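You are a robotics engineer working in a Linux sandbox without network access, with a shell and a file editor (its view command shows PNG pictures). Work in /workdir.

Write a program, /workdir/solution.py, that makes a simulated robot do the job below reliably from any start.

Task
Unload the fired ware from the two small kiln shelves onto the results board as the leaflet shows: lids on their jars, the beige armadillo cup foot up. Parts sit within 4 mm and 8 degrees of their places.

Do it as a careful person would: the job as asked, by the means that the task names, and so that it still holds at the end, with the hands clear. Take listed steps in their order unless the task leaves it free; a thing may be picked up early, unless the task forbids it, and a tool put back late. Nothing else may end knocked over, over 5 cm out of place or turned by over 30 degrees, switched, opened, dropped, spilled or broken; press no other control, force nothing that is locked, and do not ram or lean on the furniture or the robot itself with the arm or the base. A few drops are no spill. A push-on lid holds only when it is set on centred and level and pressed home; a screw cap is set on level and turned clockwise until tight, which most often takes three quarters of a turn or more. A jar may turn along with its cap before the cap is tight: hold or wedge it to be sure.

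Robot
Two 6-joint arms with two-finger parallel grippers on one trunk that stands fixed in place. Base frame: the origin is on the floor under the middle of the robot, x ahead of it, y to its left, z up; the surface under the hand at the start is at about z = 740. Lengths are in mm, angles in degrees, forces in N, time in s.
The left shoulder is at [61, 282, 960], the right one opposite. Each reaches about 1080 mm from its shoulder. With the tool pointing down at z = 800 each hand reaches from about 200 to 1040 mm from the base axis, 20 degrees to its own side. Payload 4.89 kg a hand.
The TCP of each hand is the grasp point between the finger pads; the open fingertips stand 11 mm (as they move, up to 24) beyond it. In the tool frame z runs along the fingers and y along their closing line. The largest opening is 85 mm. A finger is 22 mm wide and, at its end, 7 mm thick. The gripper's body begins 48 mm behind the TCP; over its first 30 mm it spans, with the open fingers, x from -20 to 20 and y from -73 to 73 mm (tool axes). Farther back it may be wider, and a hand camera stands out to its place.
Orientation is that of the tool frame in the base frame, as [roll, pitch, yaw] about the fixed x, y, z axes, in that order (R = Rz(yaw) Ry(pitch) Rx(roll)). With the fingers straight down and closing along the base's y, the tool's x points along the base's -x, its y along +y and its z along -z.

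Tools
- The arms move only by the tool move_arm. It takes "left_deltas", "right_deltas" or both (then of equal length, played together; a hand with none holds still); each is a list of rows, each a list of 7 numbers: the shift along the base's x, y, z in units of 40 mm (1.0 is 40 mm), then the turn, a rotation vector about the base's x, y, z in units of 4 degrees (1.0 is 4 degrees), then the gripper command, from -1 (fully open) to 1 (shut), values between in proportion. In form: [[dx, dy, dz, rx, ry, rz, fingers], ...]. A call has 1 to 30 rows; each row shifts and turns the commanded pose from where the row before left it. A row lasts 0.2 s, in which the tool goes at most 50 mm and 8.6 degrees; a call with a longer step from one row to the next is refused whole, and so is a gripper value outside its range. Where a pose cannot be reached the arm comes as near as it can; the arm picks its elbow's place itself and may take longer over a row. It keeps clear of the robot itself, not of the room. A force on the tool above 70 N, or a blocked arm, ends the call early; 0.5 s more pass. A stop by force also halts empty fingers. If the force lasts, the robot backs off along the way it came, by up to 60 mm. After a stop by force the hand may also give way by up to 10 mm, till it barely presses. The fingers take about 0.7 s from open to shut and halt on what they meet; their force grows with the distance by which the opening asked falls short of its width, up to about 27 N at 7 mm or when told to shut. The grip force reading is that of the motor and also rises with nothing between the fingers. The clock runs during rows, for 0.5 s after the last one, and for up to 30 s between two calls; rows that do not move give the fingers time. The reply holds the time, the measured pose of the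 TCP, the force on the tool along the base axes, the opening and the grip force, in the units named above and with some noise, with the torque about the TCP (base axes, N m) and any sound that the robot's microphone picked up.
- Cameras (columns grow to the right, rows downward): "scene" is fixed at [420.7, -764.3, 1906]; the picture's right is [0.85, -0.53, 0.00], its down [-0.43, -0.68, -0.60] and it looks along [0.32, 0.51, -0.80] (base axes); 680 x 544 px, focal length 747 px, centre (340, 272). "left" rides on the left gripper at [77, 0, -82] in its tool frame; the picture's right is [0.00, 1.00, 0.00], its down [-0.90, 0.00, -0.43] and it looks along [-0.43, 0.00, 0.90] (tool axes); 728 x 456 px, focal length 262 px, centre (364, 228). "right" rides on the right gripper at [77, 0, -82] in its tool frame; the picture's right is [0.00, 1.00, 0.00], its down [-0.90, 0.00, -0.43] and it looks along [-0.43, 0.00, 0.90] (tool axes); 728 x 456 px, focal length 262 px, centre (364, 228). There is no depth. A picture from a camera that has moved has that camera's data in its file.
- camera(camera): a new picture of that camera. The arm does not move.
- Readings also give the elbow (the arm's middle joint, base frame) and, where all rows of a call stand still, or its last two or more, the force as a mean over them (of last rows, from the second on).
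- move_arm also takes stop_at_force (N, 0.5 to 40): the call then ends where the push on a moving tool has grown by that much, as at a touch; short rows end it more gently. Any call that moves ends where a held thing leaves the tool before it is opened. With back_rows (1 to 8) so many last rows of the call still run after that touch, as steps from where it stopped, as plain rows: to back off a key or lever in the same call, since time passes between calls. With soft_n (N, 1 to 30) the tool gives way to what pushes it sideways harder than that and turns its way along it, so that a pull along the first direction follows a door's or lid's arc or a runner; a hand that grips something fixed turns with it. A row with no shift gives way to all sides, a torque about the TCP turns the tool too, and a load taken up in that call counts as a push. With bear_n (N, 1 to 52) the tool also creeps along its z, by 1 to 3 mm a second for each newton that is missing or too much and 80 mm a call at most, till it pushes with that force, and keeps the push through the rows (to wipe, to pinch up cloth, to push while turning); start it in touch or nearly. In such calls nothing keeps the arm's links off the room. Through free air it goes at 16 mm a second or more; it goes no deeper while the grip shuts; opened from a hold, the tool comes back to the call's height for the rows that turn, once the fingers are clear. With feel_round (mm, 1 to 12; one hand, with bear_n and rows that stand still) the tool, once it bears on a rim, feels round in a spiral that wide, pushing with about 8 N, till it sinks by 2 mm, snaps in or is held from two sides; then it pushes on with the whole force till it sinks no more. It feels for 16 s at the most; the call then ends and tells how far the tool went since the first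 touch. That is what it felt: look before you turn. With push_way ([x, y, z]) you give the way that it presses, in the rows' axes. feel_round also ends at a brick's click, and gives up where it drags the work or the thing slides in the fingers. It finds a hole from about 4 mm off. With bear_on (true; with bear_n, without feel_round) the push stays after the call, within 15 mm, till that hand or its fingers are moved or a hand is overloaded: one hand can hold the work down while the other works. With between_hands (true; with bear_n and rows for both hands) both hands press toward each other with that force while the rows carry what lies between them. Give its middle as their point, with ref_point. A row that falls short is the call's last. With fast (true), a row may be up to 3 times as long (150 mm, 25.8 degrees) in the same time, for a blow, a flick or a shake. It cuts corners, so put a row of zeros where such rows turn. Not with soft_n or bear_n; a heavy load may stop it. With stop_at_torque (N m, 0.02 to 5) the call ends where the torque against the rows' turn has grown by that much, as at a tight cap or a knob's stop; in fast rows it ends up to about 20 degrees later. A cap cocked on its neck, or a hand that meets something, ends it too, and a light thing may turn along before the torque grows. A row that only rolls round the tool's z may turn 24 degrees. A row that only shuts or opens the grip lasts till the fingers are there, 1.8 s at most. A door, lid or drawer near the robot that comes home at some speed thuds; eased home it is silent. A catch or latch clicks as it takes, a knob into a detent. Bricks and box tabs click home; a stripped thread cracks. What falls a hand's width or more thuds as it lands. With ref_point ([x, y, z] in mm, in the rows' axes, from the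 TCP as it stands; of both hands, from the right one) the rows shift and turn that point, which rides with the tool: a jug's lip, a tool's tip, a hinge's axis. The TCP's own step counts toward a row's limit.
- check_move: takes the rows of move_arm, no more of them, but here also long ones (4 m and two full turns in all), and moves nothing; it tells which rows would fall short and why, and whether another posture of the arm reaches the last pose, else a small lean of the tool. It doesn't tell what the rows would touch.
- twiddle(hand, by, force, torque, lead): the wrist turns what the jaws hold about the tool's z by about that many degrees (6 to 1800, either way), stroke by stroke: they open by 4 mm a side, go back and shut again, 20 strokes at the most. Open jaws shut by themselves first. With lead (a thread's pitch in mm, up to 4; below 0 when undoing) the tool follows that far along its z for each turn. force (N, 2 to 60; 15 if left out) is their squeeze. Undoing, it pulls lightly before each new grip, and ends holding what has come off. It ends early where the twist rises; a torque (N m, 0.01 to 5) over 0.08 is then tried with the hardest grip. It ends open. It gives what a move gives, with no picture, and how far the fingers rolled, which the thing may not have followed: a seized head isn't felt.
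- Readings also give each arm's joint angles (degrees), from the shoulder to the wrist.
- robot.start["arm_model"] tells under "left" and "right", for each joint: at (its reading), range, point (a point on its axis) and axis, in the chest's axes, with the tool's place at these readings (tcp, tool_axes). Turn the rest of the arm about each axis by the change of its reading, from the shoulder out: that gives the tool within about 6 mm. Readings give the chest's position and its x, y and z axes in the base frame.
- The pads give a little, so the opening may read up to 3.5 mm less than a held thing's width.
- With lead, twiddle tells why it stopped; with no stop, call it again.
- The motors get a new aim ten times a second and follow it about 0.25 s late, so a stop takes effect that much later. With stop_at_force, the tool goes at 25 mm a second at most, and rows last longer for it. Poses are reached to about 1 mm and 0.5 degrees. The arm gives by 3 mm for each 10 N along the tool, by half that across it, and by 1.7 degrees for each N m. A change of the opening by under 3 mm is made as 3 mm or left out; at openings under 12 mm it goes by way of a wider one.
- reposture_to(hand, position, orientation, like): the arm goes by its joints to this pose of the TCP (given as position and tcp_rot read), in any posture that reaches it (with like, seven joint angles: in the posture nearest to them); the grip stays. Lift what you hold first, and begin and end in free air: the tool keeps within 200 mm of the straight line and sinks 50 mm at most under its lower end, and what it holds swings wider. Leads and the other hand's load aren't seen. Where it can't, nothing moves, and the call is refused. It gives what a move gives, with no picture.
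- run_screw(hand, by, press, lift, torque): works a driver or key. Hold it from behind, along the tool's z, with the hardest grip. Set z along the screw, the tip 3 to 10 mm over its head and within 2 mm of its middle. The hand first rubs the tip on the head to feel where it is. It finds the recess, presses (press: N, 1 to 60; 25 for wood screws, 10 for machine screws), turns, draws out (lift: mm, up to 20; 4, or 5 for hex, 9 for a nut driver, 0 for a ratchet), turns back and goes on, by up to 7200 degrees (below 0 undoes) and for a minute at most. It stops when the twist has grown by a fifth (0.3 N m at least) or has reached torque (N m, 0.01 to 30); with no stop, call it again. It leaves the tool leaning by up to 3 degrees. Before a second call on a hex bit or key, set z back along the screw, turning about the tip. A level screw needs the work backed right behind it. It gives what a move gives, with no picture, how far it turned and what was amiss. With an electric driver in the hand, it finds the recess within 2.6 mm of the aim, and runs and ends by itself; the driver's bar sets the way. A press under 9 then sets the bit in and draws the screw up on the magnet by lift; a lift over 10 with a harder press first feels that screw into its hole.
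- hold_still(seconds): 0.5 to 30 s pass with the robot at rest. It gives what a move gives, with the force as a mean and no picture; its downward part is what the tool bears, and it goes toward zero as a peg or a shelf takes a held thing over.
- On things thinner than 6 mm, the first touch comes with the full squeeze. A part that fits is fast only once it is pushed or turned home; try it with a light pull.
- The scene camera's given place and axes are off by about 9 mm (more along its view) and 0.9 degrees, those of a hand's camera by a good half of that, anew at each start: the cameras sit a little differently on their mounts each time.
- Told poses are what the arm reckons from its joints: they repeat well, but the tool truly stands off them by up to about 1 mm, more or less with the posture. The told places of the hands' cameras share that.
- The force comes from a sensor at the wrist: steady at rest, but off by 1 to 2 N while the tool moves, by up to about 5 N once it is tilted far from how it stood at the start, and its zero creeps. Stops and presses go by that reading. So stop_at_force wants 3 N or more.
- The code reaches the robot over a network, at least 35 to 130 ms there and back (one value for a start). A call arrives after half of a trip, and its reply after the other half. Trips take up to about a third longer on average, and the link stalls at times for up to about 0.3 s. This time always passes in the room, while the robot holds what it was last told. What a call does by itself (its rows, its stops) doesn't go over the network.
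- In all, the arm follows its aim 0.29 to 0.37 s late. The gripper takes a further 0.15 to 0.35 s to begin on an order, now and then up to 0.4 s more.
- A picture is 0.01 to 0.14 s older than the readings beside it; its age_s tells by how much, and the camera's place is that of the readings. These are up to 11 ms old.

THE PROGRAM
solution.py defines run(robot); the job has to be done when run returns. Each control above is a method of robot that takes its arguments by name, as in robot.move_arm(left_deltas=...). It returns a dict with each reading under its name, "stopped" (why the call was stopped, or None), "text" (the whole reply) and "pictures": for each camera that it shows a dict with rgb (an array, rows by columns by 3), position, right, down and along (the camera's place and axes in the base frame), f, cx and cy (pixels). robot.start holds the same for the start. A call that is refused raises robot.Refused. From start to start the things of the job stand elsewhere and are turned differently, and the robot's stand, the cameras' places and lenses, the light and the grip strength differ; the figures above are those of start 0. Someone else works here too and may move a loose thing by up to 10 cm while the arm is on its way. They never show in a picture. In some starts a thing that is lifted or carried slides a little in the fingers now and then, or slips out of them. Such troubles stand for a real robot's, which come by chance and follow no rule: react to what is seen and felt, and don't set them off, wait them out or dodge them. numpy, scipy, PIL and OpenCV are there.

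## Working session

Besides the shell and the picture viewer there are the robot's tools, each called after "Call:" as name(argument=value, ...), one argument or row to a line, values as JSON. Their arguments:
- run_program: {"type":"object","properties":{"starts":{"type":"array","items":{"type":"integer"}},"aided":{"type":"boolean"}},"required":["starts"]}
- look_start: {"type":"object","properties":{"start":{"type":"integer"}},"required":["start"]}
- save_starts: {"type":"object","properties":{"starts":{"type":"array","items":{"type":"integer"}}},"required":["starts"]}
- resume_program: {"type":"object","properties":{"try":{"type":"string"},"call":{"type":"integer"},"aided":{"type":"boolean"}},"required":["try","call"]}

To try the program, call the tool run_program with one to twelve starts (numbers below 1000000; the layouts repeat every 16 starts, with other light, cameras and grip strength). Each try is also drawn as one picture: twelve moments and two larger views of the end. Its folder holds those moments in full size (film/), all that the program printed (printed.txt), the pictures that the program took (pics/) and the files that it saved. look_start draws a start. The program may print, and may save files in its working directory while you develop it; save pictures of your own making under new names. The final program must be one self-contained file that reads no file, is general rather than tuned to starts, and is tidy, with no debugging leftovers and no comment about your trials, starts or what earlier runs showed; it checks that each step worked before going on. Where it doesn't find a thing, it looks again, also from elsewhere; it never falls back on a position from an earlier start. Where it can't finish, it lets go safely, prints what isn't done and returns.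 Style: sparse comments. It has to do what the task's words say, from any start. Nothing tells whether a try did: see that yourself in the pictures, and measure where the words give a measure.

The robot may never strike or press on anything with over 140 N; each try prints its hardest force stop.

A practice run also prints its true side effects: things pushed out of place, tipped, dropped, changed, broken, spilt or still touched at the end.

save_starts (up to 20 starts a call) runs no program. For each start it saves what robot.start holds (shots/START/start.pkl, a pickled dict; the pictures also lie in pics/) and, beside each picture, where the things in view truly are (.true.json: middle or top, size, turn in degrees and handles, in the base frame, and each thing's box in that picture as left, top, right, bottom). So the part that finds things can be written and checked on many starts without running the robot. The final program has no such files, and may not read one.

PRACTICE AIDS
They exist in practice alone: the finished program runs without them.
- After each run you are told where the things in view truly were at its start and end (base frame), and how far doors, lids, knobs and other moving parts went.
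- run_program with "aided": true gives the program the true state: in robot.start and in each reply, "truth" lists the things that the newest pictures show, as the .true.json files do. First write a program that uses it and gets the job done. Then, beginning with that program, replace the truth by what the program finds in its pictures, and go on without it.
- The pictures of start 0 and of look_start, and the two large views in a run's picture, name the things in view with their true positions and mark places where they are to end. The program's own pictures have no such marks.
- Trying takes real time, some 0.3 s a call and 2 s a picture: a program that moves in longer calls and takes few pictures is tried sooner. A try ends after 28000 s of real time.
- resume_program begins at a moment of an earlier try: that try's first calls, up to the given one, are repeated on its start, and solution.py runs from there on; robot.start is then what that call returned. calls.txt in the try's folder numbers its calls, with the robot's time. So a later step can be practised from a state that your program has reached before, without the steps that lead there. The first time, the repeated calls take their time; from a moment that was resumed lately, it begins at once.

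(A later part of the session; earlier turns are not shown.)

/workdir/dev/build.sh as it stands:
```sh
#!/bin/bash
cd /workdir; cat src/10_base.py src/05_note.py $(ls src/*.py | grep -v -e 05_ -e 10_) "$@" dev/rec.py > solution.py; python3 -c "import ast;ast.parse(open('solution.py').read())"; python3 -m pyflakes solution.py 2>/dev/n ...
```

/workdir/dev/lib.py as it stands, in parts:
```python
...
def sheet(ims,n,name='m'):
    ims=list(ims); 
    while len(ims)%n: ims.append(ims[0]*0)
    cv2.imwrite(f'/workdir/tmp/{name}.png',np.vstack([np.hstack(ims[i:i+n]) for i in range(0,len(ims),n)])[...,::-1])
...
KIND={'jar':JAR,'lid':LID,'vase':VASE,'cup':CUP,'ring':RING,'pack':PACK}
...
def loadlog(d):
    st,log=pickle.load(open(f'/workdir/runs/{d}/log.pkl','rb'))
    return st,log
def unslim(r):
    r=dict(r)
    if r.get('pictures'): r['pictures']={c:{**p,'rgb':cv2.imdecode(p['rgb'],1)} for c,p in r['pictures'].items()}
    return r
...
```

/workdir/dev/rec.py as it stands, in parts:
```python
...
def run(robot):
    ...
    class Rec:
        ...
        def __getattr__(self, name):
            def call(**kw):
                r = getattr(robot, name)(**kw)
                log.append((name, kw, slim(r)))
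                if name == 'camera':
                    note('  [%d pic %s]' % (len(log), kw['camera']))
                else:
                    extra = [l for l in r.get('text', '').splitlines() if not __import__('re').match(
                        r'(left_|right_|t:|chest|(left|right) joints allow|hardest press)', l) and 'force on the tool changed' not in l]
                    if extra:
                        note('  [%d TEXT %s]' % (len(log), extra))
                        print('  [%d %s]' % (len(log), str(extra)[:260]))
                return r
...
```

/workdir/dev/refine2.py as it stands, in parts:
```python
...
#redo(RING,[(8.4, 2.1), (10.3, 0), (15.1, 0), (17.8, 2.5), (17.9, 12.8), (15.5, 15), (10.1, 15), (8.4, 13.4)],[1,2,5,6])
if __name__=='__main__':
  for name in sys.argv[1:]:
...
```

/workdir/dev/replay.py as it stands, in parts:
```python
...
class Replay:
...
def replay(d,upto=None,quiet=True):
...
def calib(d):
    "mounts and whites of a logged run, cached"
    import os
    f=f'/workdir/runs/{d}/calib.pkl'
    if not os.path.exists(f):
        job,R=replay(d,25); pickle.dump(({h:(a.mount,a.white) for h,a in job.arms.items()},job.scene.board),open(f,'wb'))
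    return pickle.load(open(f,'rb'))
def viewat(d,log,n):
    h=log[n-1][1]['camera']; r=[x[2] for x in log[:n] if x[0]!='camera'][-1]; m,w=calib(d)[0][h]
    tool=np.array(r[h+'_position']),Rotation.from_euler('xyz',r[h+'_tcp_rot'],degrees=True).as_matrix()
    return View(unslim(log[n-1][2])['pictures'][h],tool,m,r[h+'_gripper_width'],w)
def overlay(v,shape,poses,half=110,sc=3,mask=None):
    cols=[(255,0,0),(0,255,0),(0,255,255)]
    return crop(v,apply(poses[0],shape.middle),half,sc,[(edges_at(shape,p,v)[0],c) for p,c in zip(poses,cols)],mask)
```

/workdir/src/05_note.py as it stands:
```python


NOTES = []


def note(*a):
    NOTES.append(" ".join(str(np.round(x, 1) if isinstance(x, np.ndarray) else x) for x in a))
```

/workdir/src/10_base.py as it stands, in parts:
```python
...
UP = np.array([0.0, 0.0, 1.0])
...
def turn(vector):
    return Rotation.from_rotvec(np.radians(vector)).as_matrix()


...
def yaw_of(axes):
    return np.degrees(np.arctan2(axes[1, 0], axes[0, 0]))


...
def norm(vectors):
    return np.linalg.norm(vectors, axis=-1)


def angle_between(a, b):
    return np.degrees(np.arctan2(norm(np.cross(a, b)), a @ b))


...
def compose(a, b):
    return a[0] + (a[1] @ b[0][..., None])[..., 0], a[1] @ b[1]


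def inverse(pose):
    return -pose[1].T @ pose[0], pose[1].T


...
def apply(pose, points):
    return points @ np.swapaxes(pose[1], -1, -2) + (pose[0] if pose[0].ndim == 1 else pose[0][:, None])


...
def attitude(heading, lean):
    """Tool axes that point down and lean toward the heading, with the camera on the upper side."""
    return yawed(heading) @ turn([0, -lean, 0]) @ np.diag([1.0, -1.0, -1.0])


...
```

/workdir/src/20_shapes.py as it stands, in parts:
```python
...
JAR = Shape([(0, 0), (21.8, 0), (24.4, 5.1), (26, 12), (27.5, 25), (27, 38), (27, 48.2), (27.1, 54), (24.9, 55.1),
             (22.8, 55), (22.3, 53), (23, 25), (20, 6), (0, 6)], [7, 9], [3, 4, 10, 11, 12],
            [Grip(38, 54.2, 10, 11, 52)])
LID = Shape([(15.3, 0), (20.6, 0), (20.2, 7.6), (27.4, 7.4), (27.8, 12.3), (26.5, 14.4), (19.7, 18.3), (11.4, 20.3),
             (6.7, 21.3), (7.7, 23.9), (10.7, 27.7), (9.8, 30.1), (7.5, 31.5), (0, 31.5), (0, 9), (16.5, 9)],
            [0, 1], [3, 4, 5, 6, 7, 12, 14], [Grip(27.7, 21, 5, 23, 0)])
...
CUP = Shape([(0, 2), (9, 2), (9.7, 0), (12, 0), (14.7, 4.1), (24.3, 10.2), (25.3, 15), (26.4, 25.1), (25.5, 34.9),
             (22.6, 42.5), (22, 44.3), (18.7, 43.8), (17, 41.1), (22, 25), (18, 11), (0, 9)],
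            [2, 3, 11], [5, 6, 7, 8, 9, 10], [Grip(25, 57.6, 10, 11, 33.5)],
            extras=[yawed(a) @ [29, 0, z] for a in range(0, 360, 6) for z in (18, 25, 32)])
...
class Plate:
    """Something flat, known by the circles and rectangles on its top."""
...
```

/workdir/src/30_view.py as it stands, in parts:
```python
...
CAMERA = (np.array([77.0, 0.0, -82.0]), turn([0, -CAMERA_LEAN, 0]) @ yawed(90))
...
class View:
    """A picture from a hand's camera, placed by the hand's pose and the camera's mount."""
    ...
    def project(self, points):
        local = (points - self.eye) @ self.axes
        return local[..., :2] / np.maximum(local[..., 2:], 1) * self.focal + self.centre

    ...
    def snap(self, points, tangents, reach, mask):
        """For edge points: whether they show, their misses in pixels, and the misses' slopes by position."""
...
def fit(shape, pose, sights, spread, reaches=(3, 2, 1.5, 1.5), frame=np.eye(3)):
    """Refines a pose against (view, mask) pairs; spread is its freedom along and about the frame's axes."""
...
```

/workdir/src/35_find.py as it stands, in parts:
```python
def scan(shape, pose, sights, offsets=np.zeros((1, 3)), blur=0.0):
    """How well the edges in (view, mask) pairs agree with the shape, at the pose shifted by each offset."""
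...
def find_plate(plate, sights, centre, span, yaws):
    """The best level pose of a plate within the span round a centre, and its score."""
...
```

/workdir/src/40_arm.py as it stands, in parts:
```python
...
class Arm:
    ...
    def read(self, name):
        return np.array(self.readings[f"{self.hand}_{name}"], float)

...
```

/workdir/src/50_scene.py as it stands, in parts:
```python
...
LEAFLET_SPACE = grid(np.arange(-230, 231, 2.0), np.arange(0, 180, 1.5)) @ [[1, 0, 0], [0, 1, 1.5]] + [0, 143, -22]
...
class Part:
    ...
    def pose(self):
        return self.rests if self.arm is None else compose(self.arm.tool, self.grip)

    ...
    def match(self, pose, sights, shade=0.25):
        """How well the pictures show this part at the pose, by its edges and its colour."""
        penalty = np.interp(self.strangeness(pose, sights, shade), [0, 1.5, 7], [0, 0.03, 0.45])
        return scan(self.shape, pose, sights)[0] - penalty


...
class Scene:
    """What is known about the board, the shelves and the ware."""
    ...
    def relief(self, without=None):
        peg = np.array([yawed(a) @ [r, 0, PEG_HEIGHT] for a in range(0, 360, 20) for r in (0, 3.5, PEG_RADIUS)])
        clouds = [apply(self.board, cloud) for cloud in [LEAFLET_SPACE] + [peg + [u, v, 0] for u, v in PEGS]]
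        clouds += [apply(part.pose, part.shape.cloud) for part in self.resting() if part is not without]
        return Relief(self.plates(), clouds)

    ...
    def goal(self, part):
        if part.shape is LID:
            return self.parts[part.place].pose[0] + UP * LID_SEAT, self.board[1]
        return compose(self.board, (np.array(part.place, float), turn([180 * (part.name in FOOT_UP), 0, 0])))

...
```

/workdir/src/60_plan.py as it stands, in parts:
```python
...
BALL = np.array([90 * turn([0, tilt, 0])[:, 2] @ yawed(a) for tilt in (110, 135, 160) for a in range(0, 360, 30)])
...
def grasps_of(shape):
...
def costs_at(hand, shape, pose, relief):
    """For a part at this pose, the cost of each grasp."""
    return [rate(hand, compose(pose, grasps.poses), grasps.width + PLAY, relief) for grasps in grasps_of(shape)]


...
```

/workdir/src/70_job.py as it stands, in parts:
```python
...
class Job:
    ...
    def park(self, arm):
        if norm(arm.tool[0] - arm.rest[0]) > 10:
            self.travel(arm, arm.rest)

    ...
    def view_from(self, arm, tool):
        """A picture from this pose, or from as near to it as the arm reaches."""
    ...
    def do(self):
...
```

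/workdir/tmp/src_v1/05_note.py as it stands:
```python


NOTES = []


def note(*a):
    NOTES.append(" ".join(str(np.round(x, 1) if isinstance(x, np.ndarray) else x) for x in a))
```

View /workdir/tmp/m.png

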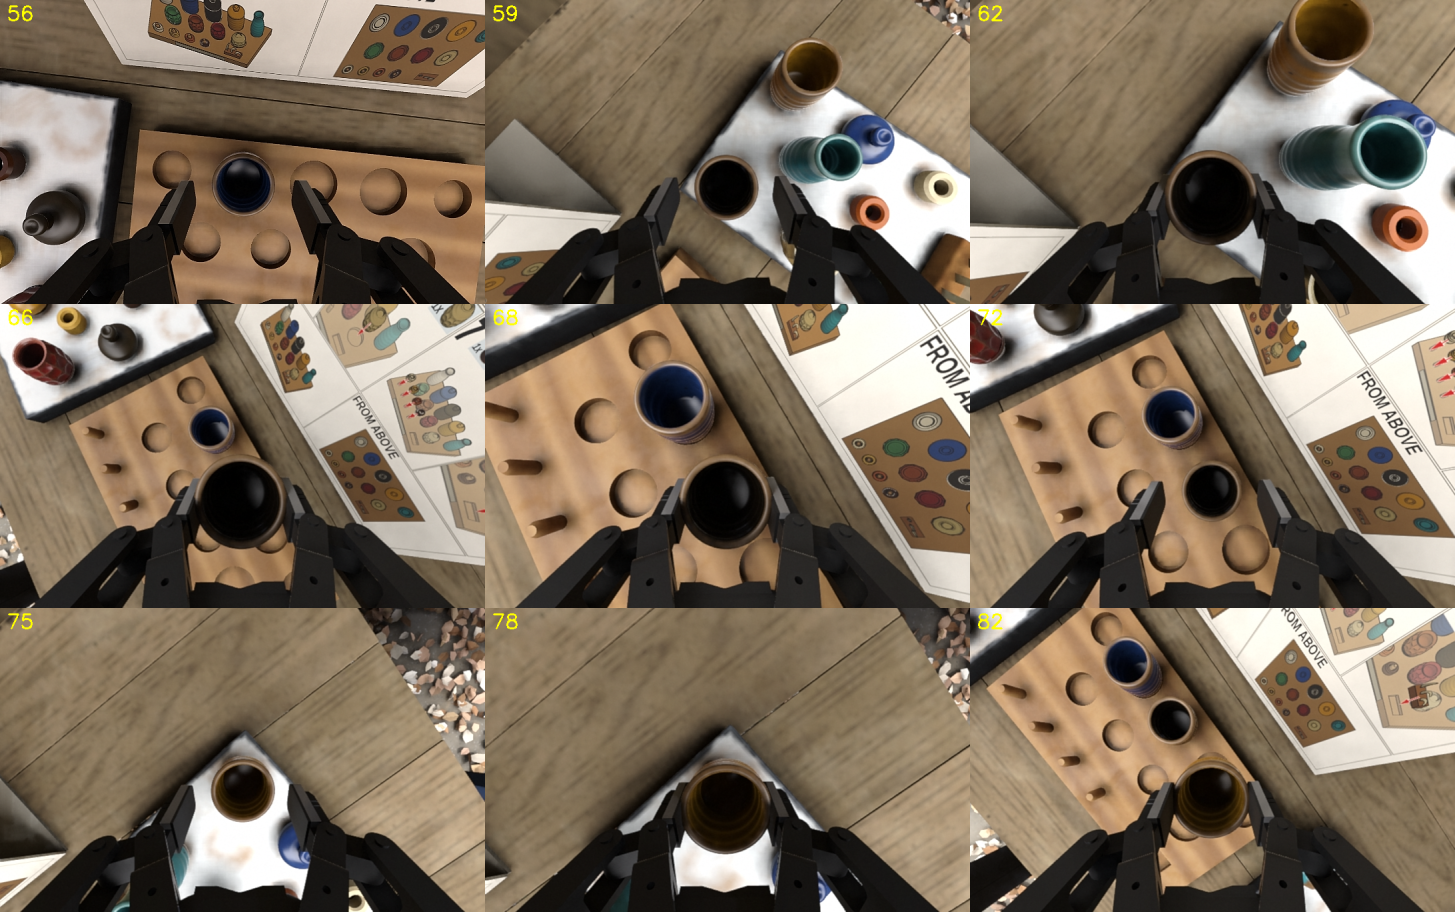

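```bash
cd /workdir; cat > dev/slides.py <<'E'
exec(open('/workdir/dev/replay.py').read())
import re
TN={'jar':'spice jar','lid':'spice jar lid','vase':'posy vase','cup':'armadillo cup','ring':'draw ring','pack':'slumped cone pat'}
for d in sys.argv[1:]:
    st,log=loadlog(d); L=open(f'runs/{d}/notes.txt').read().splitlines()
    ref=None; n=0
    def loc(n,name):
        h=log[n-1][1]['camera']; r=[x[2] for x in log[:n] if x[0]!='camera'][-1]
        tool=np.array(r[h+'_position']),Rotation.from_euler('xyz',r[h+'_tcp_rot'],degrees=True).as_matrix()
        C=[t for t in log[n-1][2].get('truth',[]) if t['name']==TN[name.split()[1]] and norm(t['centre']-tool[0])<80]
        if not C: return None
        t=min(C,key=lambda t:norm(t['centre']-tool[0])); return apply(inverse(tool),np.array(t['centre'])),t['tilt'],r[h+'_gripper_width'],h
    for i,l in enumerate(L):
        if l.startswith('====='): name=' '.join(l.split()[1:3])
        m=re.match(r'\s*\[(\d+) pic (\w+)',l)
        if m:
            n=int(m[1])
            if L[i-1].startswith(('width','taken')): ref=loc(n,name); acc=np.zeros(3); shown=np.zeros(3)
        if l.startswith('grip'):
            v=np.array([float(x) for x in re.findall(r'-?\d+\.\d*',l)]); acc=acc+v[1:4]*(v[0]>.35); c=loc(n,name)
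            true=c[0]-ref[0] if c and ref and c[3]==ref[3] else None
            if (true is not None and (norm(true-acc)>1.8 or norm(true-shown)>2)) or norm(v[1:4])>1.5 or v[0]<.42:
                print(d[4:],n,name,l,'| true',None if true is None else true.round(1),c and c[1:3])
            if true is not None: shown=true
E
python3 dev/slides.py $(ls runs | grep 012_) | sed 's/  */ /g' | cut -c1-150
```

```text
start16 82 amber jar grip 0.79 [-5.5 0.1 16.3] [-0.4 0.1 -0.1] | true [-5.9 1.2 15.6] (0, 52.4)
start18 190 green cup grip 0.60 [0. 0. 0.] [0. 0. 0.] | true [1. 2.8 0.7] (1, 56.4)
start18 192 green cup grip 0.62 [0. 0. 0.] [0. 0. 0.] | true [1. 2.6 0.6] (1, 56.4)
start18 252 beige cup grip 0.56 [0. 0. 0.] [0. 0. 0.] | true [-0. -1.5 -1.4] (178, 56.7)
start18 254 beige cup grip 0.56 [0. 0. 0.] [0. 0. 0.] | true [-0.1 -1.1 -1.6] (178, 56.7)
start20 66 black jar grip 0.61 [-1.7 0.1 11.6] [ 1.1 -0.6 0.4] | true [-6. -0.3 19. ] (0, 52.6)
start20 68 black jar grip 0.66 [-3.5 -0.4 7.8] [-0.5 1.9 -0.1] | true [-5.9 -0.3 19.2] (1, 52.6)
start21 176 green cup grip 0.62 [0. 0. 0.] [0. 0. 0.] | true [2.4 1. 0.5] (0, 57.3)
start22 66 black jar grip 0.54 [ 3.9 0.1 -0.1] [0. 6.5 0. ] | true [ 1.1 -0.1 0.8] (0, 51.8)
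start22 68 black jar grip 0.52 [0. 0. 0.] [0. 0. 0.] | true [ 1.2 -0.2 0.2] (7, 51.8)
start22 72 black jar grip 0.53 [0. 0. 0.] [0. 0. 0.] | true [ 1. -0.1 0.8] (7, 51.8)
start22 77 black jar grip 0.68 [ 1. -0. 3.] [-0.1 -0.6 -0.1] | true [5.1 0.1 2.5] (0, 51.8)
start22 108 amber jar grip 0.72 [ 1.4 -0.1 0.3] [0.2 2. 0.1] | true [2. 0. 0.2] (3, 51.8)
start22 259 beige cup grip 0.70 [-8.6 0.2 16.9] [-0.6 2.8 -0.3] | true [-10.5 -0.6 17.6] (75, 53.8)
start22 267 beige cup grip 0.76 [0. 0. 0.] [0. 0. 0.] | true [-10.5 0.3 17.7] (3, 53.8)
start22 289 beige cup grip 0.57 [0. 0. 0.] [0. 0. 0.] | true [0. 0.2 2.5] (180, 57.6)
start22 291 beige cup grip 0.53 [0. 0. 0.] [0. 0. 0.] | true [0. 0.1 3.1] (180, 57.6)
start23 52 blue jar grip 0.60 [ 4.1 -0.1 -1.8] [0. 4.8 0. ] | true [ 0.4 -0.5 0.1] (1, 52.9)
start23 54 blue jar grip 0.59 [0. 0. 0.] [0. 0. 0.] | true [ 1. -0.7 -0.1] (6, 52.9)
start23 58 blue jar grip 0.58 [0. 0. 0.] [0. 0. 0.] | true [ 1.2 -0.7 -0.1] (5, 52.9)
start23 62 blue jar grip 0.57 [0. 0. 0.] [0. 0. 0.] | true [ 1.7 0.6 -0.2] (5, 52.9)
start23 64 blue jar grip 0.54 [0. 0. 0.] [0. 0. 0.] | true [1.6 0.1 0.1] (5, 52.9)
start23 138 black lid grip 0.90 [-0.3 1.4 -0.6] [-0.9 -1.1 -0.2] | true [-0.8 1.7 0.3] (5, 20.0)
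start23 253 beige cup grip 0.46 [0. 0. 0.] [0. 0. 0.] | true [-0.9 1.1 1.6] (180, 56.2)
start23 255 beige cup grip 0.40 [0. 0. 0.] [0. 0. 0.] | true [-0.9 1.3 1.6] (179, 56.2)
start27 132 amber lid grip 0.79 [0. 0. 0.] [0. 0. 0.] | true [-1.1 0.4 0.4] (1, 20.8)
start28 143 amber lid grip 0.81 [-1.8 -0.1 2. ] [-0.4 0.9 -0.1] | true [ 0.3 0.3 -0.2] (0, 20.8)
start28 145 amber lid grip 0.74 [0. 0. 0.] [0. 0. 0.] | true [-0.9 0.5 0.4] (1, 20.8)
start28 147 amber lid grip 0.78 [0. 0. 0.] [0. 0. 0.] | true [-0.5 -0.1 0.5] (1, 20.8)
start29 128 amber lid grip 0.72 [ 1. 0.3 -0.3] [-0.6 0.7 -0.3] | true [-0.6 1. 1.7] (6, 20.0)
start29 130 amber lid grip 0.76 [0. 0. 0.] [0. 0. 0.] | true [-1. 1.4 2.1] (6, 20.0)
start29 134 amber lid grip 0.73 [0. 0. 0.] [0. 0. 0.] | true [-0.4 1.6 1.8] (6, 20.0)
start29 138 amber lid grip 0.87 [-1.3 1. 0.8] [-1.6 -1.2 -0.7] | true [-0.7 1.3 1.1] (5, 20.0)
start29 152 amber lid grip 0.79 [-1. 0.3 0.9] [-0.6 -0.8 -0.3] | true [0.2 1.9 1.1] (6, 20.0)
start29 154 amber lid grip 0.80 [ 1.1 0.3 -1. ] [-1.2 1.2 -0.6] | true [-0.1 1.5 0.3] (5, 20.0)
start8 66 black jar grip 0.49 [-0.1 -0.5 -6. ] [ 0.9 -3.9 0.7] | true [ 2.1 -0.2 -5.9] (2, 51.7)
start8 68 black jar grip 0.50 [0. 0. 0.] [0. 0. 0.] | true [ 2.2 -0.3 -6.6] (6, 51.7)
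```

```bash
cd /workdir; awk '/===== beige cup/,/===== cream ring/' runs/012_start23/notes.txt | grep -v -e "pic " -e "^board" | head -42 | cut -c1-100; grep -h "placed beige" runs/012*/notes.txt | sed 's/  */ /g'; grep -h "^weak" runs/012*/notes.txt | awk '{print $2,$3,($4<0.22?"LOST":"")}' | sort | uniq -c; python3 - <<'E'
exec(open('/workdir/dev/replay.py').read())
import re
ims=[]
for s in (23,8,17,19,22,27):
    d=f'012_start{s}'; st,log=loadlog(d); L=open(f'runs/{d}/notes.txt').read().splitlines()
    for i,l in enumerate(L):
        m=re.match(r'\s*\[(\d+) pic',l)
        if m: n=int(m[1])
        if l.startswith('placed beige'):
            v=viewat(d,log,n); b=calib(d)[1]; g=compose(b,(np.array([120,-6,CUP.height-8]),turn([180,0,0])))
            if v.eye[1]<b[0][1]+20: ims.append(overlay(v,CUP,[g],60,4)); break
sheet(ims,3)
E
```

```text
===== beige cup 458.6
way beige cup right 1.0
pick beige cup 0.76 [ 872.3 -361.6  765. ] [ 0.4 -0.1 -0. ]
width 56.2 [-0.8 -0.1  1. ]
meeting 24.5 [700.2 -33.5 859.1] [ 0.4  0.9 -0.2]
grip 0.56 [0. 0. 0.] [0. 0. 0.]
taken False 56.2 [-0.5 -0.8  3.5] [ 0.2 -0.3 -4.9]
landing beige cup goal 1.9
grip 0.46 [0. 0. 0.] [0. 0. 0.]
grip 0.40 [0. 0. 0.] [0. 0. 0.]
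down True gap 1.8 [-1.2  1.1  3. ] 56.2
placed beige cup 0.27 [2.5 1.7 0.4] tilt 1.7
SEARCH beige cup [ 751.  -143.   776.2]
   hunt beige cup 0.42 [ 751.3 -142.9  806.3] [ 0.  0. -1.]
   hunt beige cup 0.40 [ 781.9 -250.1  763.8] [-1.   0.   0.1]
   hunt beige cup 0.35 [ 738.  -251.3  769.6] [ 1.   0.  -0.1]
shelf 0.94 [844.1 330.6 763.7] -97.90331495673249
shelf 0.92 [ 856.9 -426.9  763.5] -89.9192125604866
   hunt beige cup 0.39 [ 705.  -368.5  760.4] [-1.  -0.1  0.2]
   hunt beige cup 0.39 [ 752.  -149.1  806.3] [-0.  0. -1.]
   hunt beige cup 0.35 [ 746.4 -405.5  793.4] [-1.   0.  -0.1]
   hunt beige cup 0.36 [ 782.6 -605.5  762.7] [-1.   0.   0.1]
   hunt beige cup 0.36 [ 782.5 -553.9  761.6] [-1.  -0.   0.1]
   hunt beige cup 0.35 [ 738.9 -555.6  768.7] [ 1.   0.  -0.1]
   hunt beige cup 0.36 [ 588.3 -126.   766.8] [-1.  -0.  -0.1]
   hunt beige cup 0.36 [588.7 322.7 768. ] [-1.   0.  -0.1]
   hunt beige cup 0.36 [681.8 315.4 775.7] [-0.9  0.3 -0.4]
   hunt beige cup 0.47 [ 737.9 -419.   801.3] [-0.9  0.  -0.4]
way beige cup right 15.3
pick beige cup 0.31 [ 739.7 -419.9  801. ] [ 1.8 -0.9 -0.2]
TROUBLE it is not where it was
SEARCH beige cup [ 717.4 -418.2  792.9]
   hunt beige cup 0.43 [ 778.6 -557.3  766.6] [-1.   0.  -0.1]
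   hunt beige cup 0.38 [ 760.9 -573.1  777.7] [-0.   0.9 -0.4]
   hunt beige cup 0.37 [ 734.7 -560.4  769.2] [ 1.   0.2 -0. ]
   hunt beige cup 0.36 [ 704.9 -484.5  767.3] [-1. -0. -0.]
shelf 0.94 [844.1 330.4 764.5] -98.00568329935773
shelf 0.92 [ 857.1 -426.8  763.2] -89.90151966580059
   hunt beige cup 0.41 [ 705.  -367.7  760.8] [-1.  -0.1  0.2]
   hunt beige cup 0.35 [686.7 312.4 762.2] [-1.   0.1  0.1]
   hunt beige cup 0.37 [ 782.4 -601.7  762.3] [-1.   0.   0.1]
   hunt beige cup 0.38 [652.6  92.2 774.1] [-1.   0.  -0.3]
placed beige cup 0.58 [-1.1 0.2 -0.6] tilt 2.6
placed beige cup 0.54 [0.2 2.3 0.4] tilt 2.1
placed beige cup 0.47 [-0.1 0.1 -2.8] tilt 0.4
placed beige cup 0.48 [-0.4 -0.2 0. ] tilt 0.3
placed beige cup 0.60 [ 1.4 1.5 -1.2] tilt 1.0
placed beige cup 0.55 [-0.5 -0.7 0.6] tilt 2.9
placed beige cup 0.80 [-0.4 -0.1 -0.9] tilt 0.6
placed beige cup 0.81 [-0.8 -0.6 -1.4] tilt 0.2
placed beige cup 0.46 [-1.2 -0.2 -0.2] tilt 2.1
placed beige cup 0.65 [ 2.3 -1.4 -0.7] tilt 1.4
placed beige cup 0.89 [-1.4 0.9 -1.1] tilt 0.8
placed beige cup 0.49 [-0.7 -0.8 0.3] tilt 0.9
placed beige cup 0.27 [2.5 1.7 0.4] tilt 1.7
placed beige cup 0.46 [ 0.5 -0.3 -0.5] tilt 1.4
placed beige cup 0.54 [ 1.4 0.6 -0.2] tilt 2.4
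placed beige cup 0.68 [ 1. 0.6 -0.2] tilt 1.6
placed beige cup 0.52 [-0. 0.7 0.7] tilt 1.8
placed beige cup 0.46 [ 1.4 1. -0.5] tilt 1.4
placed beige cup 0.53 [-1.6 0.4 0.6] tilt 0.6
      1 amber lid 
      1 beige cup LOST
      4 teal vase 
```

View /workdir/tmp/m.png

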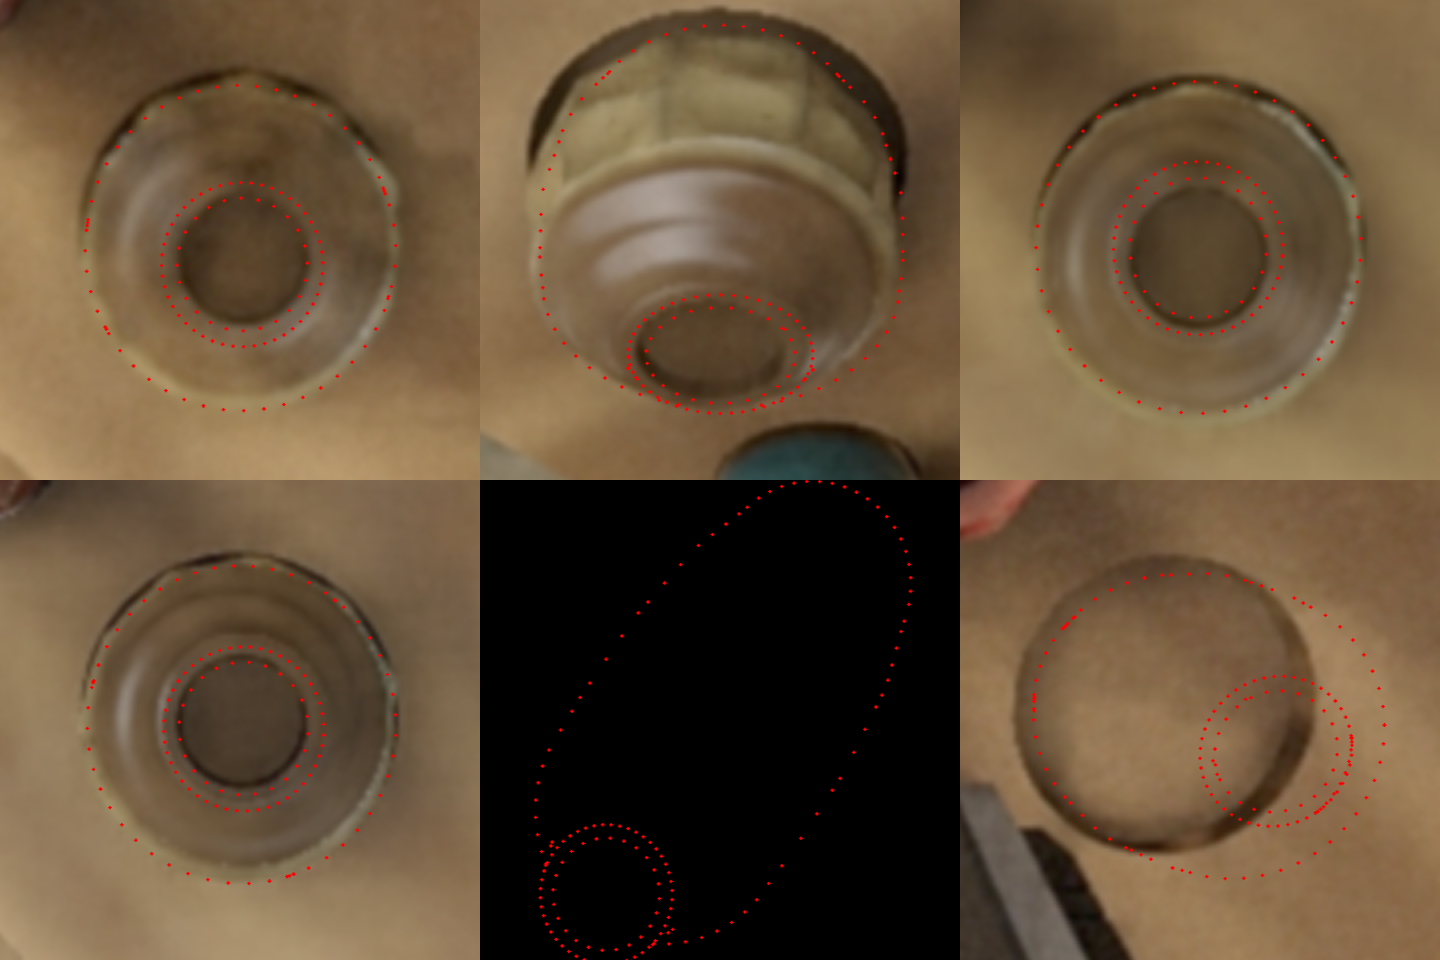

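```bash
cd /workdir; cat > dev/scenes.py <<'E'
exec(open('/workdir/dev/replay.py').read())
from multiprocessing import Pool
def one(d):
    job,R=replay(d,46)
    s=job.scene
    return d,(s.board,s.shelves,{n:p.rests for n,p in s.parts.items()},{h:(a.mount,a.white) for h,a in job.arms.items()})
if __name__=='__main__':
    import os
    f='/workdir/tmp/scenes.pkl'; S=pickle.load(open(f,'rb')) if os.path.exists(f) else {}
    with Pool(6) as p: S.update(p.map(one,sys.argv[1:]))
    pickle.dump(S,open(f,'wb'))
    for d in sys.argv[1:]:
        print(d,[n for n,p in S[d][2].items() if p is None]); pickle.dump((S[d][3],S[d][0]),open(f'/workdir/runs/{d}/calib.pkl','wb'))
E
nproc; free -g | head -2; export OMP_NUM_THREADS=1; time python3 dev/scenes.py $(ls runs | grep 012_)
cat > /tmp/t.py <<'E'
exec(open('/workdir/dev/replay.py').read())
S=pickle.load(open('/workdir/tmp/scenes.pkl','rb'))
def scene_of(d):
    s=Scene(); s.board,s.shelves,P,_=S[d]
    for n,p in P.items(): s.parts[n].rests=p
    return s
s=scene_of('012_start17'); s.parts['blue jar'].rests=s.goal(s.parts['blue jar'])
p=s.parts['black jar']; print(p.pose[0], apply(inverse(s.board),p.pose[0]))
def rep(tag):
    t=time.time(); c=costs_at('right',JAR,p.pose,s.relief(p)); print(tag,[(g.lean,round(x.min(),1),int(x.argmin())*6) for g,x in zip(grasps_of(JAR),c) if np.isfinite(x.min())],round(time.time()-t,2))
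    c=costs_at('right',JAR,s.goal(p),s.relief(p)); print('   goal',[(g.lean,round(x.min(),1),int(x.argmin())*6) for g,x in zip(grasps_of(JAR),c) if np.isfinite(x.min())])
rep('now'); K=LEAFLET_SPACE; LEAFLET_SPACE=K[:1]; rep('no ramp'); LEAFLET_SPACE=K; BALL=BALL*.7; rep('small ball')
E
python3 /tmp/t.py | sed 's/np.float64//g'
```

```text
2
               total        used        free      shared  buff/cache   available
Mem:               3           0           2           0           1           3
012_start16 ['blue jar']
012_start17 ['blue jar']
012_start18 ['blue jar']
012_start19 ['blue jar']
012_start20 ['blue jar']
012_start21 ['blue jar']
012_start22 ['blue jar']
012_start23 ['blue jar']
012_start27 ['blue jar']
012_start28 ['blue jar']
012_start29 ['blue jar']
012_start8 ['blue jar']
[1017.06 -326.59  765.  ] [257.3  225.17   3.  ]
now [] 0.07
   goal [(-45, (6.3), 12), (-40, (6.0), 12), (-35, (5.7), 6), (-30, (5.4), 6), (-25, (5.1), 0), (-20, (4.8), 354), (-15, (4.0), 348), (-10, (3.4), 318), (-5, (4.0), 312), (5, (4.0), 138), (10, (2.3), 138), (15, (1.7), 168), (20, (2.0), 174), (25, (2.3), 180), (30, (2.6), 186), (35, (2.9), 186), (40, (3.2), 192), (45, (3.5), 192), (50, (4.0), 192), (55, (4.5), 192), (60, (5.0), 192)]
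no ramp [(-55, (12.8), 120), (-50, (10.5), 144), (-45, (8.3), 150), (-40, (7.3), 138), (-35, (7.3), 138), (-30, (8.4), 132), (-25, (8.4), 204), (-20, (7.5), 204), (20, (3.9), 36), (25, (3.8), 318), (30, (3.2), 312), (35, (2.1), 318), (40, (2.1), 318), (45, (3.2), 318), (50, (5.4), 312), (55, (7.6), 300), (60, (8.2), 300)] 0.06
   goal [(-45, (6.3), 12), (-40, (6.0), 12), (-35, (5.7), 6), (-30, (5.4), 6), (-25, (5.1), 0), (-20, (4.8), 354), (-15, (4.0), 348), (-10, (3.4), 318), (-5, (4.0), 312), (5, (4.0), 138), (10, (2.3), 138), (15, (1.7), 168), (20, (2.0), 174), (25, (2.3), 180), (30, (2.6), 186), (35, (2.9), 186), (40, (3.2), 192), (45, (3.5), 192), (50, (4.0), 192), (55, (4.5), 192), (60, (5.0), 192), (65, (7.3), 198)]
small ball [] 0.07
   goal [(-45, (6.3), 12), (-40, (6.0), 12), (-35, (5.7), 6), (-30, (5.4), 6), (-25, (5.1), 0), (-20, (4.8), 354), (-15, (4.0), 348), (-10, (3.4), 318), (-5, (4.0), 312), (5, (4.0), 138), (10, (2.3), 138), (15, (1.7), 168), (20, (2.0), 174), (25, (2.3), 180), (30, (2.6), 186), (35, (2.9), 186), (40, (3.2), 192), (45, (3.5), 192), (50, (4.0), 192), (55, (4.5), 192), (60, (4.9), 150), (65, (5.5), 156)]
real	1m51.310s
user	3m38.238s
sys	0m2.521s
```

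```bash
cd /workdir; cat > dev/test_leaf.py <<'E'


def _do(self):
    self.park(self.arms["left"])
    for hand, x, y, z, h, l in [("right", 720, -100, 1020, 0, 65), ("right", 800, -250, 980, 30, 65), ("left", 720, 100, 1020, 0, 65)]:
        self.view_from(self.arms[hand], (np.array([x, y, z], float), attitude(h, l)))


Job.do = _do
Job.undone = lambda self: []
E
python3 - <<'E'
f='/workdir/dev/rec.py'; s=open(f).read()
s=s.replace("                r = getattr(robot, name)(**kw)\n","                if len(log) > 700 or time.time() - t0 > 1700:\n                    raise RuntimeError('dev cap')\n                r = getattr(robot, name)(**kw)\n")
open(f,'w').write(s)
E
dev/build.sh dev/test_leaf.py
```

```text
1489 solution.py
```

Call:
run_program(
  starts=[1,7,14],
  aided=true,
)

```text
start 1: the program ran to its end; ended at 38 s after 10 calls; force stops 0; side effects: none; picture: runs/013_start1/film.png
truly, at the start (base frame, mm): results board middle [812.0, -52.0, 763.0], turned -94.0 degrees; armadillo cup middle [830.0, -360.0, 787.0], turned -80.0 degrees; armadillo cup middle [841.0, 371.0, 787.0], turned -93.0 degrees; armadillo cup middle [745.0, 245.0, 787.0], turned -93.0 degrees; armadillo cup middle [919.0, -344.0, 787.0], turned -80.0 degrees; spice jar middle [935.0, 236.0, 792.0], turned -93.0 degrees; spice jar lid middle [941.0, -472.0, 781.0], turned -170.0 degrees; spice jar middle [1017.0, -327.0, 792.0], turned -80.0 degrees; spice jar lid middle [840.0, 241.0, 781.0], turned 177.0 degrees; spice jar middle [1040.0, -455.0, 792.0], turned -80.0 degrees; spice jar lid middle [751.0, 375.0, 781.0], turned 177.0 degrees; posy vase middle [941.0, 366.0, 806.0], turned -93.0 degrees; posy vase middle [979.0, -399.0, 806.0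], turned -80.0 degrees; draw ring middle [853.0, -488.0, 772.0], turned -80.0 degrees; draw ring middle [793.0, 308.0, 772.0], turned -93.0 degrees; draw ring middle [886.0, -416.0, 772.0], turned -80.0 degrees
truly, at the end (base frame, mm): results board middle [812.0, -52.0, 763.0], turned -94.0 degrees; armadillo cup middle [830.0, -360.0, 787.0], turned -80.0 degrees; armadillo cup middle [841.0, 371.0, 787.0], turned -93.0 degrees; armadillo cup middle [745.0, 245.0, 787.0], turned -93.0 degrees; armadillo cup middle [919.0, -344.0, 787.0], turned -80.0 degrees; spice jar middle [935.0, 236.0, 792.0], turned -93.0 degrees; spice jar lid middle [941.0, -472.0, 781.0], turned -170.0 degrees; spice jar middle [1017.0, -327.0, 792.0], turned -80.0 degrees; spice jar lid middle [840.0, 241.0, 781.0], turned 177.0 degrees; spice jar middle [1040.0, -455.0, 792.0], turned -80.0 degrees; spice jar lid middle [751.0, 375.0, 781.0], turned 177.0 degrees; posy vase middle [941.0, 366.0, 806.0], turned -93.0 degrees; posy vase middle [979.0, -399.0, 806.0], turned -80.0 degrees; draw ring middle [853.0, -488.0, 772.0], turned -80.0 degrees; draw ring middle [793.0, 308.0, 772.0], turned -93.0 degrees; draw ring middle [886.0, -416.0, 772.0], turned -80.0 degrees
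Not done: []
calls 10 real 31

start 7: the program ran to its end; ended at 38 s after 10 calls; force stops 0; side effects: none; picture: runs/013_start7/film.png
truly, at the start (base frame, mm): results board middle [763.0, -23.0, 763.0], turned -93.0 degrees; armadillo cup middle [782.0, -362.0, 787.0], turned -90.0 degrees; armadillo cup middle [867.0, 393.0, 787.0], turned -98.0 degrees; armadillo cup middle [759.0, 278.0, 787.0], turned -98.0 degrees; armadillo cup middle [872.0, -361.0, 787.0], turned -90.0 degrees; spice jar middle [947.0, 250.0, 792.0], turned -98.0 degrees; spice jar lid middle [872.0, -491.0, 781.0], turned -180.0 degrees; spice jar middle [972.0, -361.0, 792.0], turned -90.0 degrees; spice jar lid middle [853.0, 264.0, 781.0], turned 172.0 degrees; spice jar middle [972.0, -491.0, 792.0], turned -90.0 degrees; spice jar lid middle [778.0, 406.0, 781.0], turned 172.0 degrees; posy vase middle [966.0, 379.0, 806.0], turned -98.0 degrees; posy vase middle [922.0, -426.0, 806.0], turned -90.0 degrees; draw ring middle [782.0, -492.0, 772.0], turned -90.0 degrees; draw ring middle [813.0, 335.0, 772.0], turned -98.0 degrees; draw ring middle [827.0, -427.0, 772.0], turned -90.0 degrees
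truly, at the end (base frame, mm): results board middle [763.0, -23.0, 763.0], turned -93.0 degrees; armadillo cup middle [782.0, -362.0, 787.0], turned -90.0 degrees; armadillo cup middle [867.0, 393.0, 787.0], turned -98.0 degrees; armadillo cup middle [759.0, 278.0, 787.0], turned -98.0 degrees; armadillo cup middle [872.0, -361.0, 787.0], turned -90.0 degrees; spice jar middle [947.0, 250.0, 792.0], turned -98.0 degrees; spice jar lid middle [872.0, -491.0, 781.0], turned -180.0 degrees; spice jar middle [972.0, -361.0, 792.0], turned -90.0 degrees; spice jar lid middle [853.0, 264.0, 781.0], turned 172.0 degrees; spice jar middle [972.0, -491.0, 792.0], turned -90.0 degrees; spice jar lid middle [778.0, 406.0, 781.0], turned 172.0 degrees; posy vase middle [966.0, 379.0, 806.0], turned -98.0 degrees; posy vase middle [922.0, -426.0, 806.0], turned -90.0 degrees; draw ring middle [782.0, -492.0, 772.0], turned -90.0 degrees; draw ring middle [813.0, 335.0, 772.0], turned -98.0 degrees; draw ring middle [827.0, -427.0, 772.0], turned -90.0 degrees
Not done: []
calls 10 real 32

start 14: the program ran to its end; ended at 38 s after 10 calls; force stops 0; side effects: none; picture: runs/013_start14/film.png
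truly, at the start (base frame, mm): results board middle [796.0, 2.0, 763.0], turned -91.0 degrees; armadillo cup middle [808.0, -346.0, 787.0], turned -71.0 degrees; armadillo cup middle [814.0, 399.0, 787.0], turned -88.0 degrees; armadillo cup middle [728.0, 266.0, 787.0], turned -88.0 degrees; armadillo cup middle [893.0, -318.0, 787.0], turned -71.0 degrees; spice jar middle [918.0, 273.0, 792.0], turned -88.0 degrees; spice jar lid middle [935.0, -441.0, 781.0], turned -161.0 degrees; spice jar middle [988.0, -286.0, 792.0], turned -71.0 degrees; spice jar lid middle [823.0, 270.0, 781.0], turned -178.0 degrees; spice jar middle [1030.0, -409.0, 792.0], turned -71.0 degrees; spice jar lid middle [724.0, 396.0, 781.0], turned -178.0 degrees; posy vase middle [914.0, 403.0, 806.0], turned -88.0 degrees; posy vase middle [962.0, -363.0, 806.0], turned -71.0 degrees; draw ring middle [850.0, -470.0, 772.0], turned -71.0 degrees; draw ring middle [771.0, 333.0, 772.0], turned -88.0 degrees; draw ring middle [872.0, -394.0, 772.0], turned -71.0 degrees
truly, at the end (base frame, mm): results board middle [796.0, 2.0, 763.0], turned -91.0 degrees; armadillo cup middle [808.0, -346.0, 787.0], turned -71.0 degrees; armadillo cup middle [814.0, 399.0, 787.0], turned -88.0 degrees; armadillo cup middle [893.0, -318.0, 787.0], turned -71.0 degrees; spice jar middle [918.0, 273.0, 792.0], turned -88.0 degrees; spice jar lid middle [935.0, -441.0, 781.0], turned -161.0 degrees; spice jar middle [988.0, -286.0, 792.0], turned -71.0 degrees; spice jar lid middle [823.0, 270.0, 781.0], turned -178.0 degrees; spice jar middle [1030.0, -409.0, 792.0], turned -71.0 degrees; spice jar lid middle [724.0, 396.0, 781.0], turned -178.0 degrees; posy vase middle [914.0, 403.0, 806.0],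 turned -88.0 degrees; posy vase middle [962.0, -363.0, 806.0], turned -71.0 degrees; draw ring middle [850.0, -470.0, 772.0], turned -71.0 degrees; draw ring middle [771.0, 333.0, 772.0], turned -88.0 degrees; draw ring middle [872.0, -394.0, 772.0], turned -71.0 degrees; draw ring middle [868.0, 336.0, 772.0], turned -88.0 degrees
Not done: []
calls 10 real 32
```

```bash
cd /workdir; cat > /tmp/t.py <<'E'
exec(open('/workdir/dev/replay.py').read())
def views(d):
    st,log=loadlog(d); out=[]
    for n,(nm,kw,r) in enumerate(log,1):
        if nm=='camera':
            h=kw['camera']; q=[x[2] for x in log[:n] if x[0]!='camera'][-1]
            tool=np.array(q[h+'_position']),Rotation.from_euler('xyz',q[h+'_tcp_rot'],degrees=True).as_matrix()
            out.append(View(unslim(r)['pictures'][h],tool,CAMERA,85))
    return out
def leaf(w,l,a):
    P=Plate([],[(0,l/2,w/2,l/2)]); R=turn([a,0,0]); P.points=P.points@R.T; P.tangents=P.tangents@R.T; return P
ims=[]
for s in (1,7,14):
    V=views(f'013_start{s}'); S=[(v,v.free) for v in V]
    sc,pose=find_plate(leaf(428,320,56),S[:1],np.array([1030,0,740.]),200,np.arange(-120,-59,3)); print(sc,pose[0],yaw_of(pose[1]))
    best=[]
    for w in (420,428,436):
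      for l in (290,300,310,320,330):
        for a in (54,56,58,60):
            P=leaf(w,l,a); p=fit(P,pose,S,[10,10,3,1e-3,1e-3,4],(10,6,4,2)); best.append((scan(P,p,S,blur=1.0)[0],w,l,a,p))
    best.sort(key=lambda b:-b[0]); print([(round(float(b[0]),2),b[1:4]) for b in best[:5]],best[0][4][0])
    for v in V[:2]:
        im=v.rgb.astype('u1').copy()
        for u in v.project(apply(best[0][4],leaf(*best[0][1:4]).points)): cv2.circle(im,tuple(u.round().astype(int).tolist()),2,(255,0,0),-1)
        ims.append(cv2.resize(im,(546,342),interpolation=cv2.INTER_AREA))
sheet(ims,2)
E
python3 /tmp/t.py
```

```text
0.6061834640964602 [1015.49  -35.61  737.04] -94.73068664965479
[(0.84, (420, 300, 60)), (0.81, (420, 300, 58)), (0.76, (420, 300, 56)), (0.75, (428, 300, 60)), (0.73, (420, 310, 60))] [1013.69  -35.71  739.58]
0.6443969268935426 [1037.32  -81.42  736.3 ] -80.62605649981562
[(0.66, (420, 300, 60)), (0.66, (420, 300, 58)), (0.63, (420, 300, 56)), (0.62, (428, 310, 58)), (0.61, (428, 310, 56))] [1037.52  -81.67  735.14]
0.8212443851507389 [1046.67   14.87  732.83] -95.6153107948883
[(0.9, (420, 300, 60)), (0.78, (428, 310, 60)), (0.77, (420, 310, 56)), (0.77, (420, 310, 58)), (0.77, (428, 310, 58))] [1040.9    15.88  744.83]
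```

View /workdir/tmp/m.png

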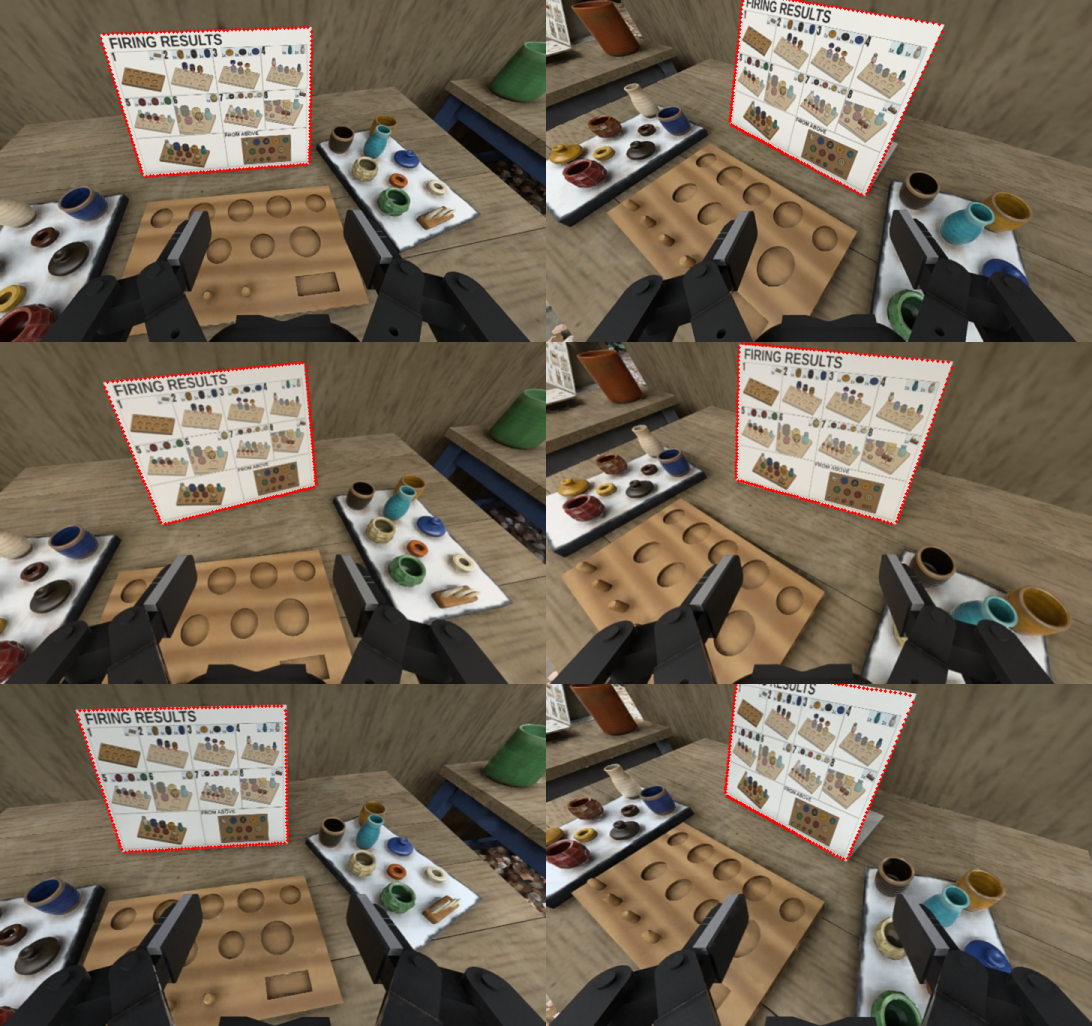

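```bash
cd /workdir; cat > dev/held_make2.py <<'E'
exec(open('/workdir/dev/replay.py').read())
from multiprocessing import Pool
TN={'jar':'spice jar','lid':'spice jar lid','vase':'posy vase','cup':'armadillo cup','ring':'draw ring','pack':'slumped cone pat'}
def one(d):
    global note, Likeness
    note=lambda *a:None
    R=Replay(d,262 if d=='012_start23' else 190 if d=='012_start16' else None); job=Job(R); out=[]; snap={}
    def pack(view,pose,shape):
        nm,kw,r=R.log[R.n-1]; h=kw['camera']; kind=[k for k,S in KIND.items() if S is shape][0]
        C=[t for t in r.get('truth',[]) if t['name']==TN[kind] and norm(t['centre']-view.tool[0])<80]
        t=min(C,key=lambda t:norm(t['centre']-view.tool[0])) if C else None
        return dict(n=R.n,pic=r['pictures'][h],tool=view.tool,mount=job.arms[h].mount,width=view.width,white=view.white,pose=pose,true=t and (np.array(t['centre']),t['tilt']),kind=kind)
    Old=globals().setdefault('Old0',Likeness)
    class L2(Old):
        def __init__(s,shape,pose,view):
            Old.__init__(s,shape,pose,view); s.shape=shape; s.rec=[pack(view,pose,shape)]
            out.append((d,[p.name for p in job.scene.parts.values() if p.arm][0],s.rec))
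        def follow(s,pose,view):
            s.rec.append(pack(view,pose,s.shape)); return Old.follow(s,pose,view)
    Likeness=L2
    dl=job.deliver
    def deliver(part):
        if not snap: s=job.scene; snap[d]=(s.board,dict(s.shelves),{n:p.rests for n,p in s.parts.items()},{h:(a.mount,a.white) for h,a in job.arms.items()})
        dl(part)
    job.deliver=deliver
    try: job.do()
    except End: pass
    except AssertionError as e: print(d,'diverged',e)
    pickle.dump((out,snap),open(f'/workdir/tmp/held_{d}.pkl','wb')); return d,len(out)
if __name__=='__main__':
    with Pool(2,maxtasksperchild=1) as p:
        for r in p.imap_unordered(one,sys.argv[1:]): print(r,flush=True)
E
export OMP_NUM_THREADS=1 OPENBLAS_NUM_THREADS=1; time python3 dev/held_make2.py $(ls runs | grep 012_) 2>&1 | grep -v -e "^[a-z]* [a-z]*: "
```

```text
('012_start16', 8)
('012_start17', 19)
('012_start18', 19)
('012_start19', 18)
('012_start20', 19)
('012_start21', 21)
('012_start23', 14)
('012_start22', 21)
('012_start27', 19)
('012_start28', 20)
('012_start29', 19)
('012_start8', 19)
real	4m33.338s
user	8m57.627s
sys	0m3.381s
```

```bash
cd /workdir; cat > dev/held2.py <<'E'
exec(open('/workdir/dev/replay.py').read())
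H=[];SC={}
for f in sorted(glob.glob('/workdir/tmp/held_0*.pkl')):
    o,s=pickle.load(open(f,'rb')); H+=o; SC.update(s)
def view_of(b): return View({**b['pic'],'rgb':cv2.imdecode(b['pic']['rgb'],1)},b['tool'],b['mount'],b['width'],b['white'])
E
cat > /tmp/t.py <<'E'
exec(open('/workdir/dev/held2.py').read())
pickle.dump(SC,open('/workdir/tmp/scenes.pkl','wb'))
for d,name,rec in H:
    if 'lid' in name and rec[0]['true']:
        T=[b['true'][1] for b in rec if b['true']]
        if max(T)>=2: print(d,name,T,rec[0]['width'],'lean',round(angle_between(rec[0]['tool'][1][:,2],-UP)))
ims=[]
for d,name,rec in H:
    if (d,name) in [('012_start29','amber lid'),('012_start23','black lid'),('012_start8','black jar')]:
        S=KIND[rec[0]['kind']]; g=compose(inverse(rec[0]['tool']),rec[0]['pose'])
        for b in rec[:2]:
            v=view_of(b); ims.append(overlay(v,S,[compose(v.tool,g)],85 if S is LID else 113,2.4 if S is LID else 408/226))
ims=[cv2.resize(i,(380,380)) for i in ims]
sheet(ims[:8],4)
E
python3 /tmp/t.py
```

```text
012_start20 black lid [0, 2, 2, 2] 20.5 lean 25
012_start23 black lid [0, 5, 4, 4] 20.4 lean 15
012_start29 amber lid [0, 0, 6, 6, 6, 5, 4] 20.5 lean 25
012_start29 amber lid [0, 6, 5, 4] 20.5 lean 25
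012_start8 blue lid [0, 5, 4, 4] 20.8 lean 15
012_start8 amber lid [0, 3, 2, 2] 19.9 lean 30
```

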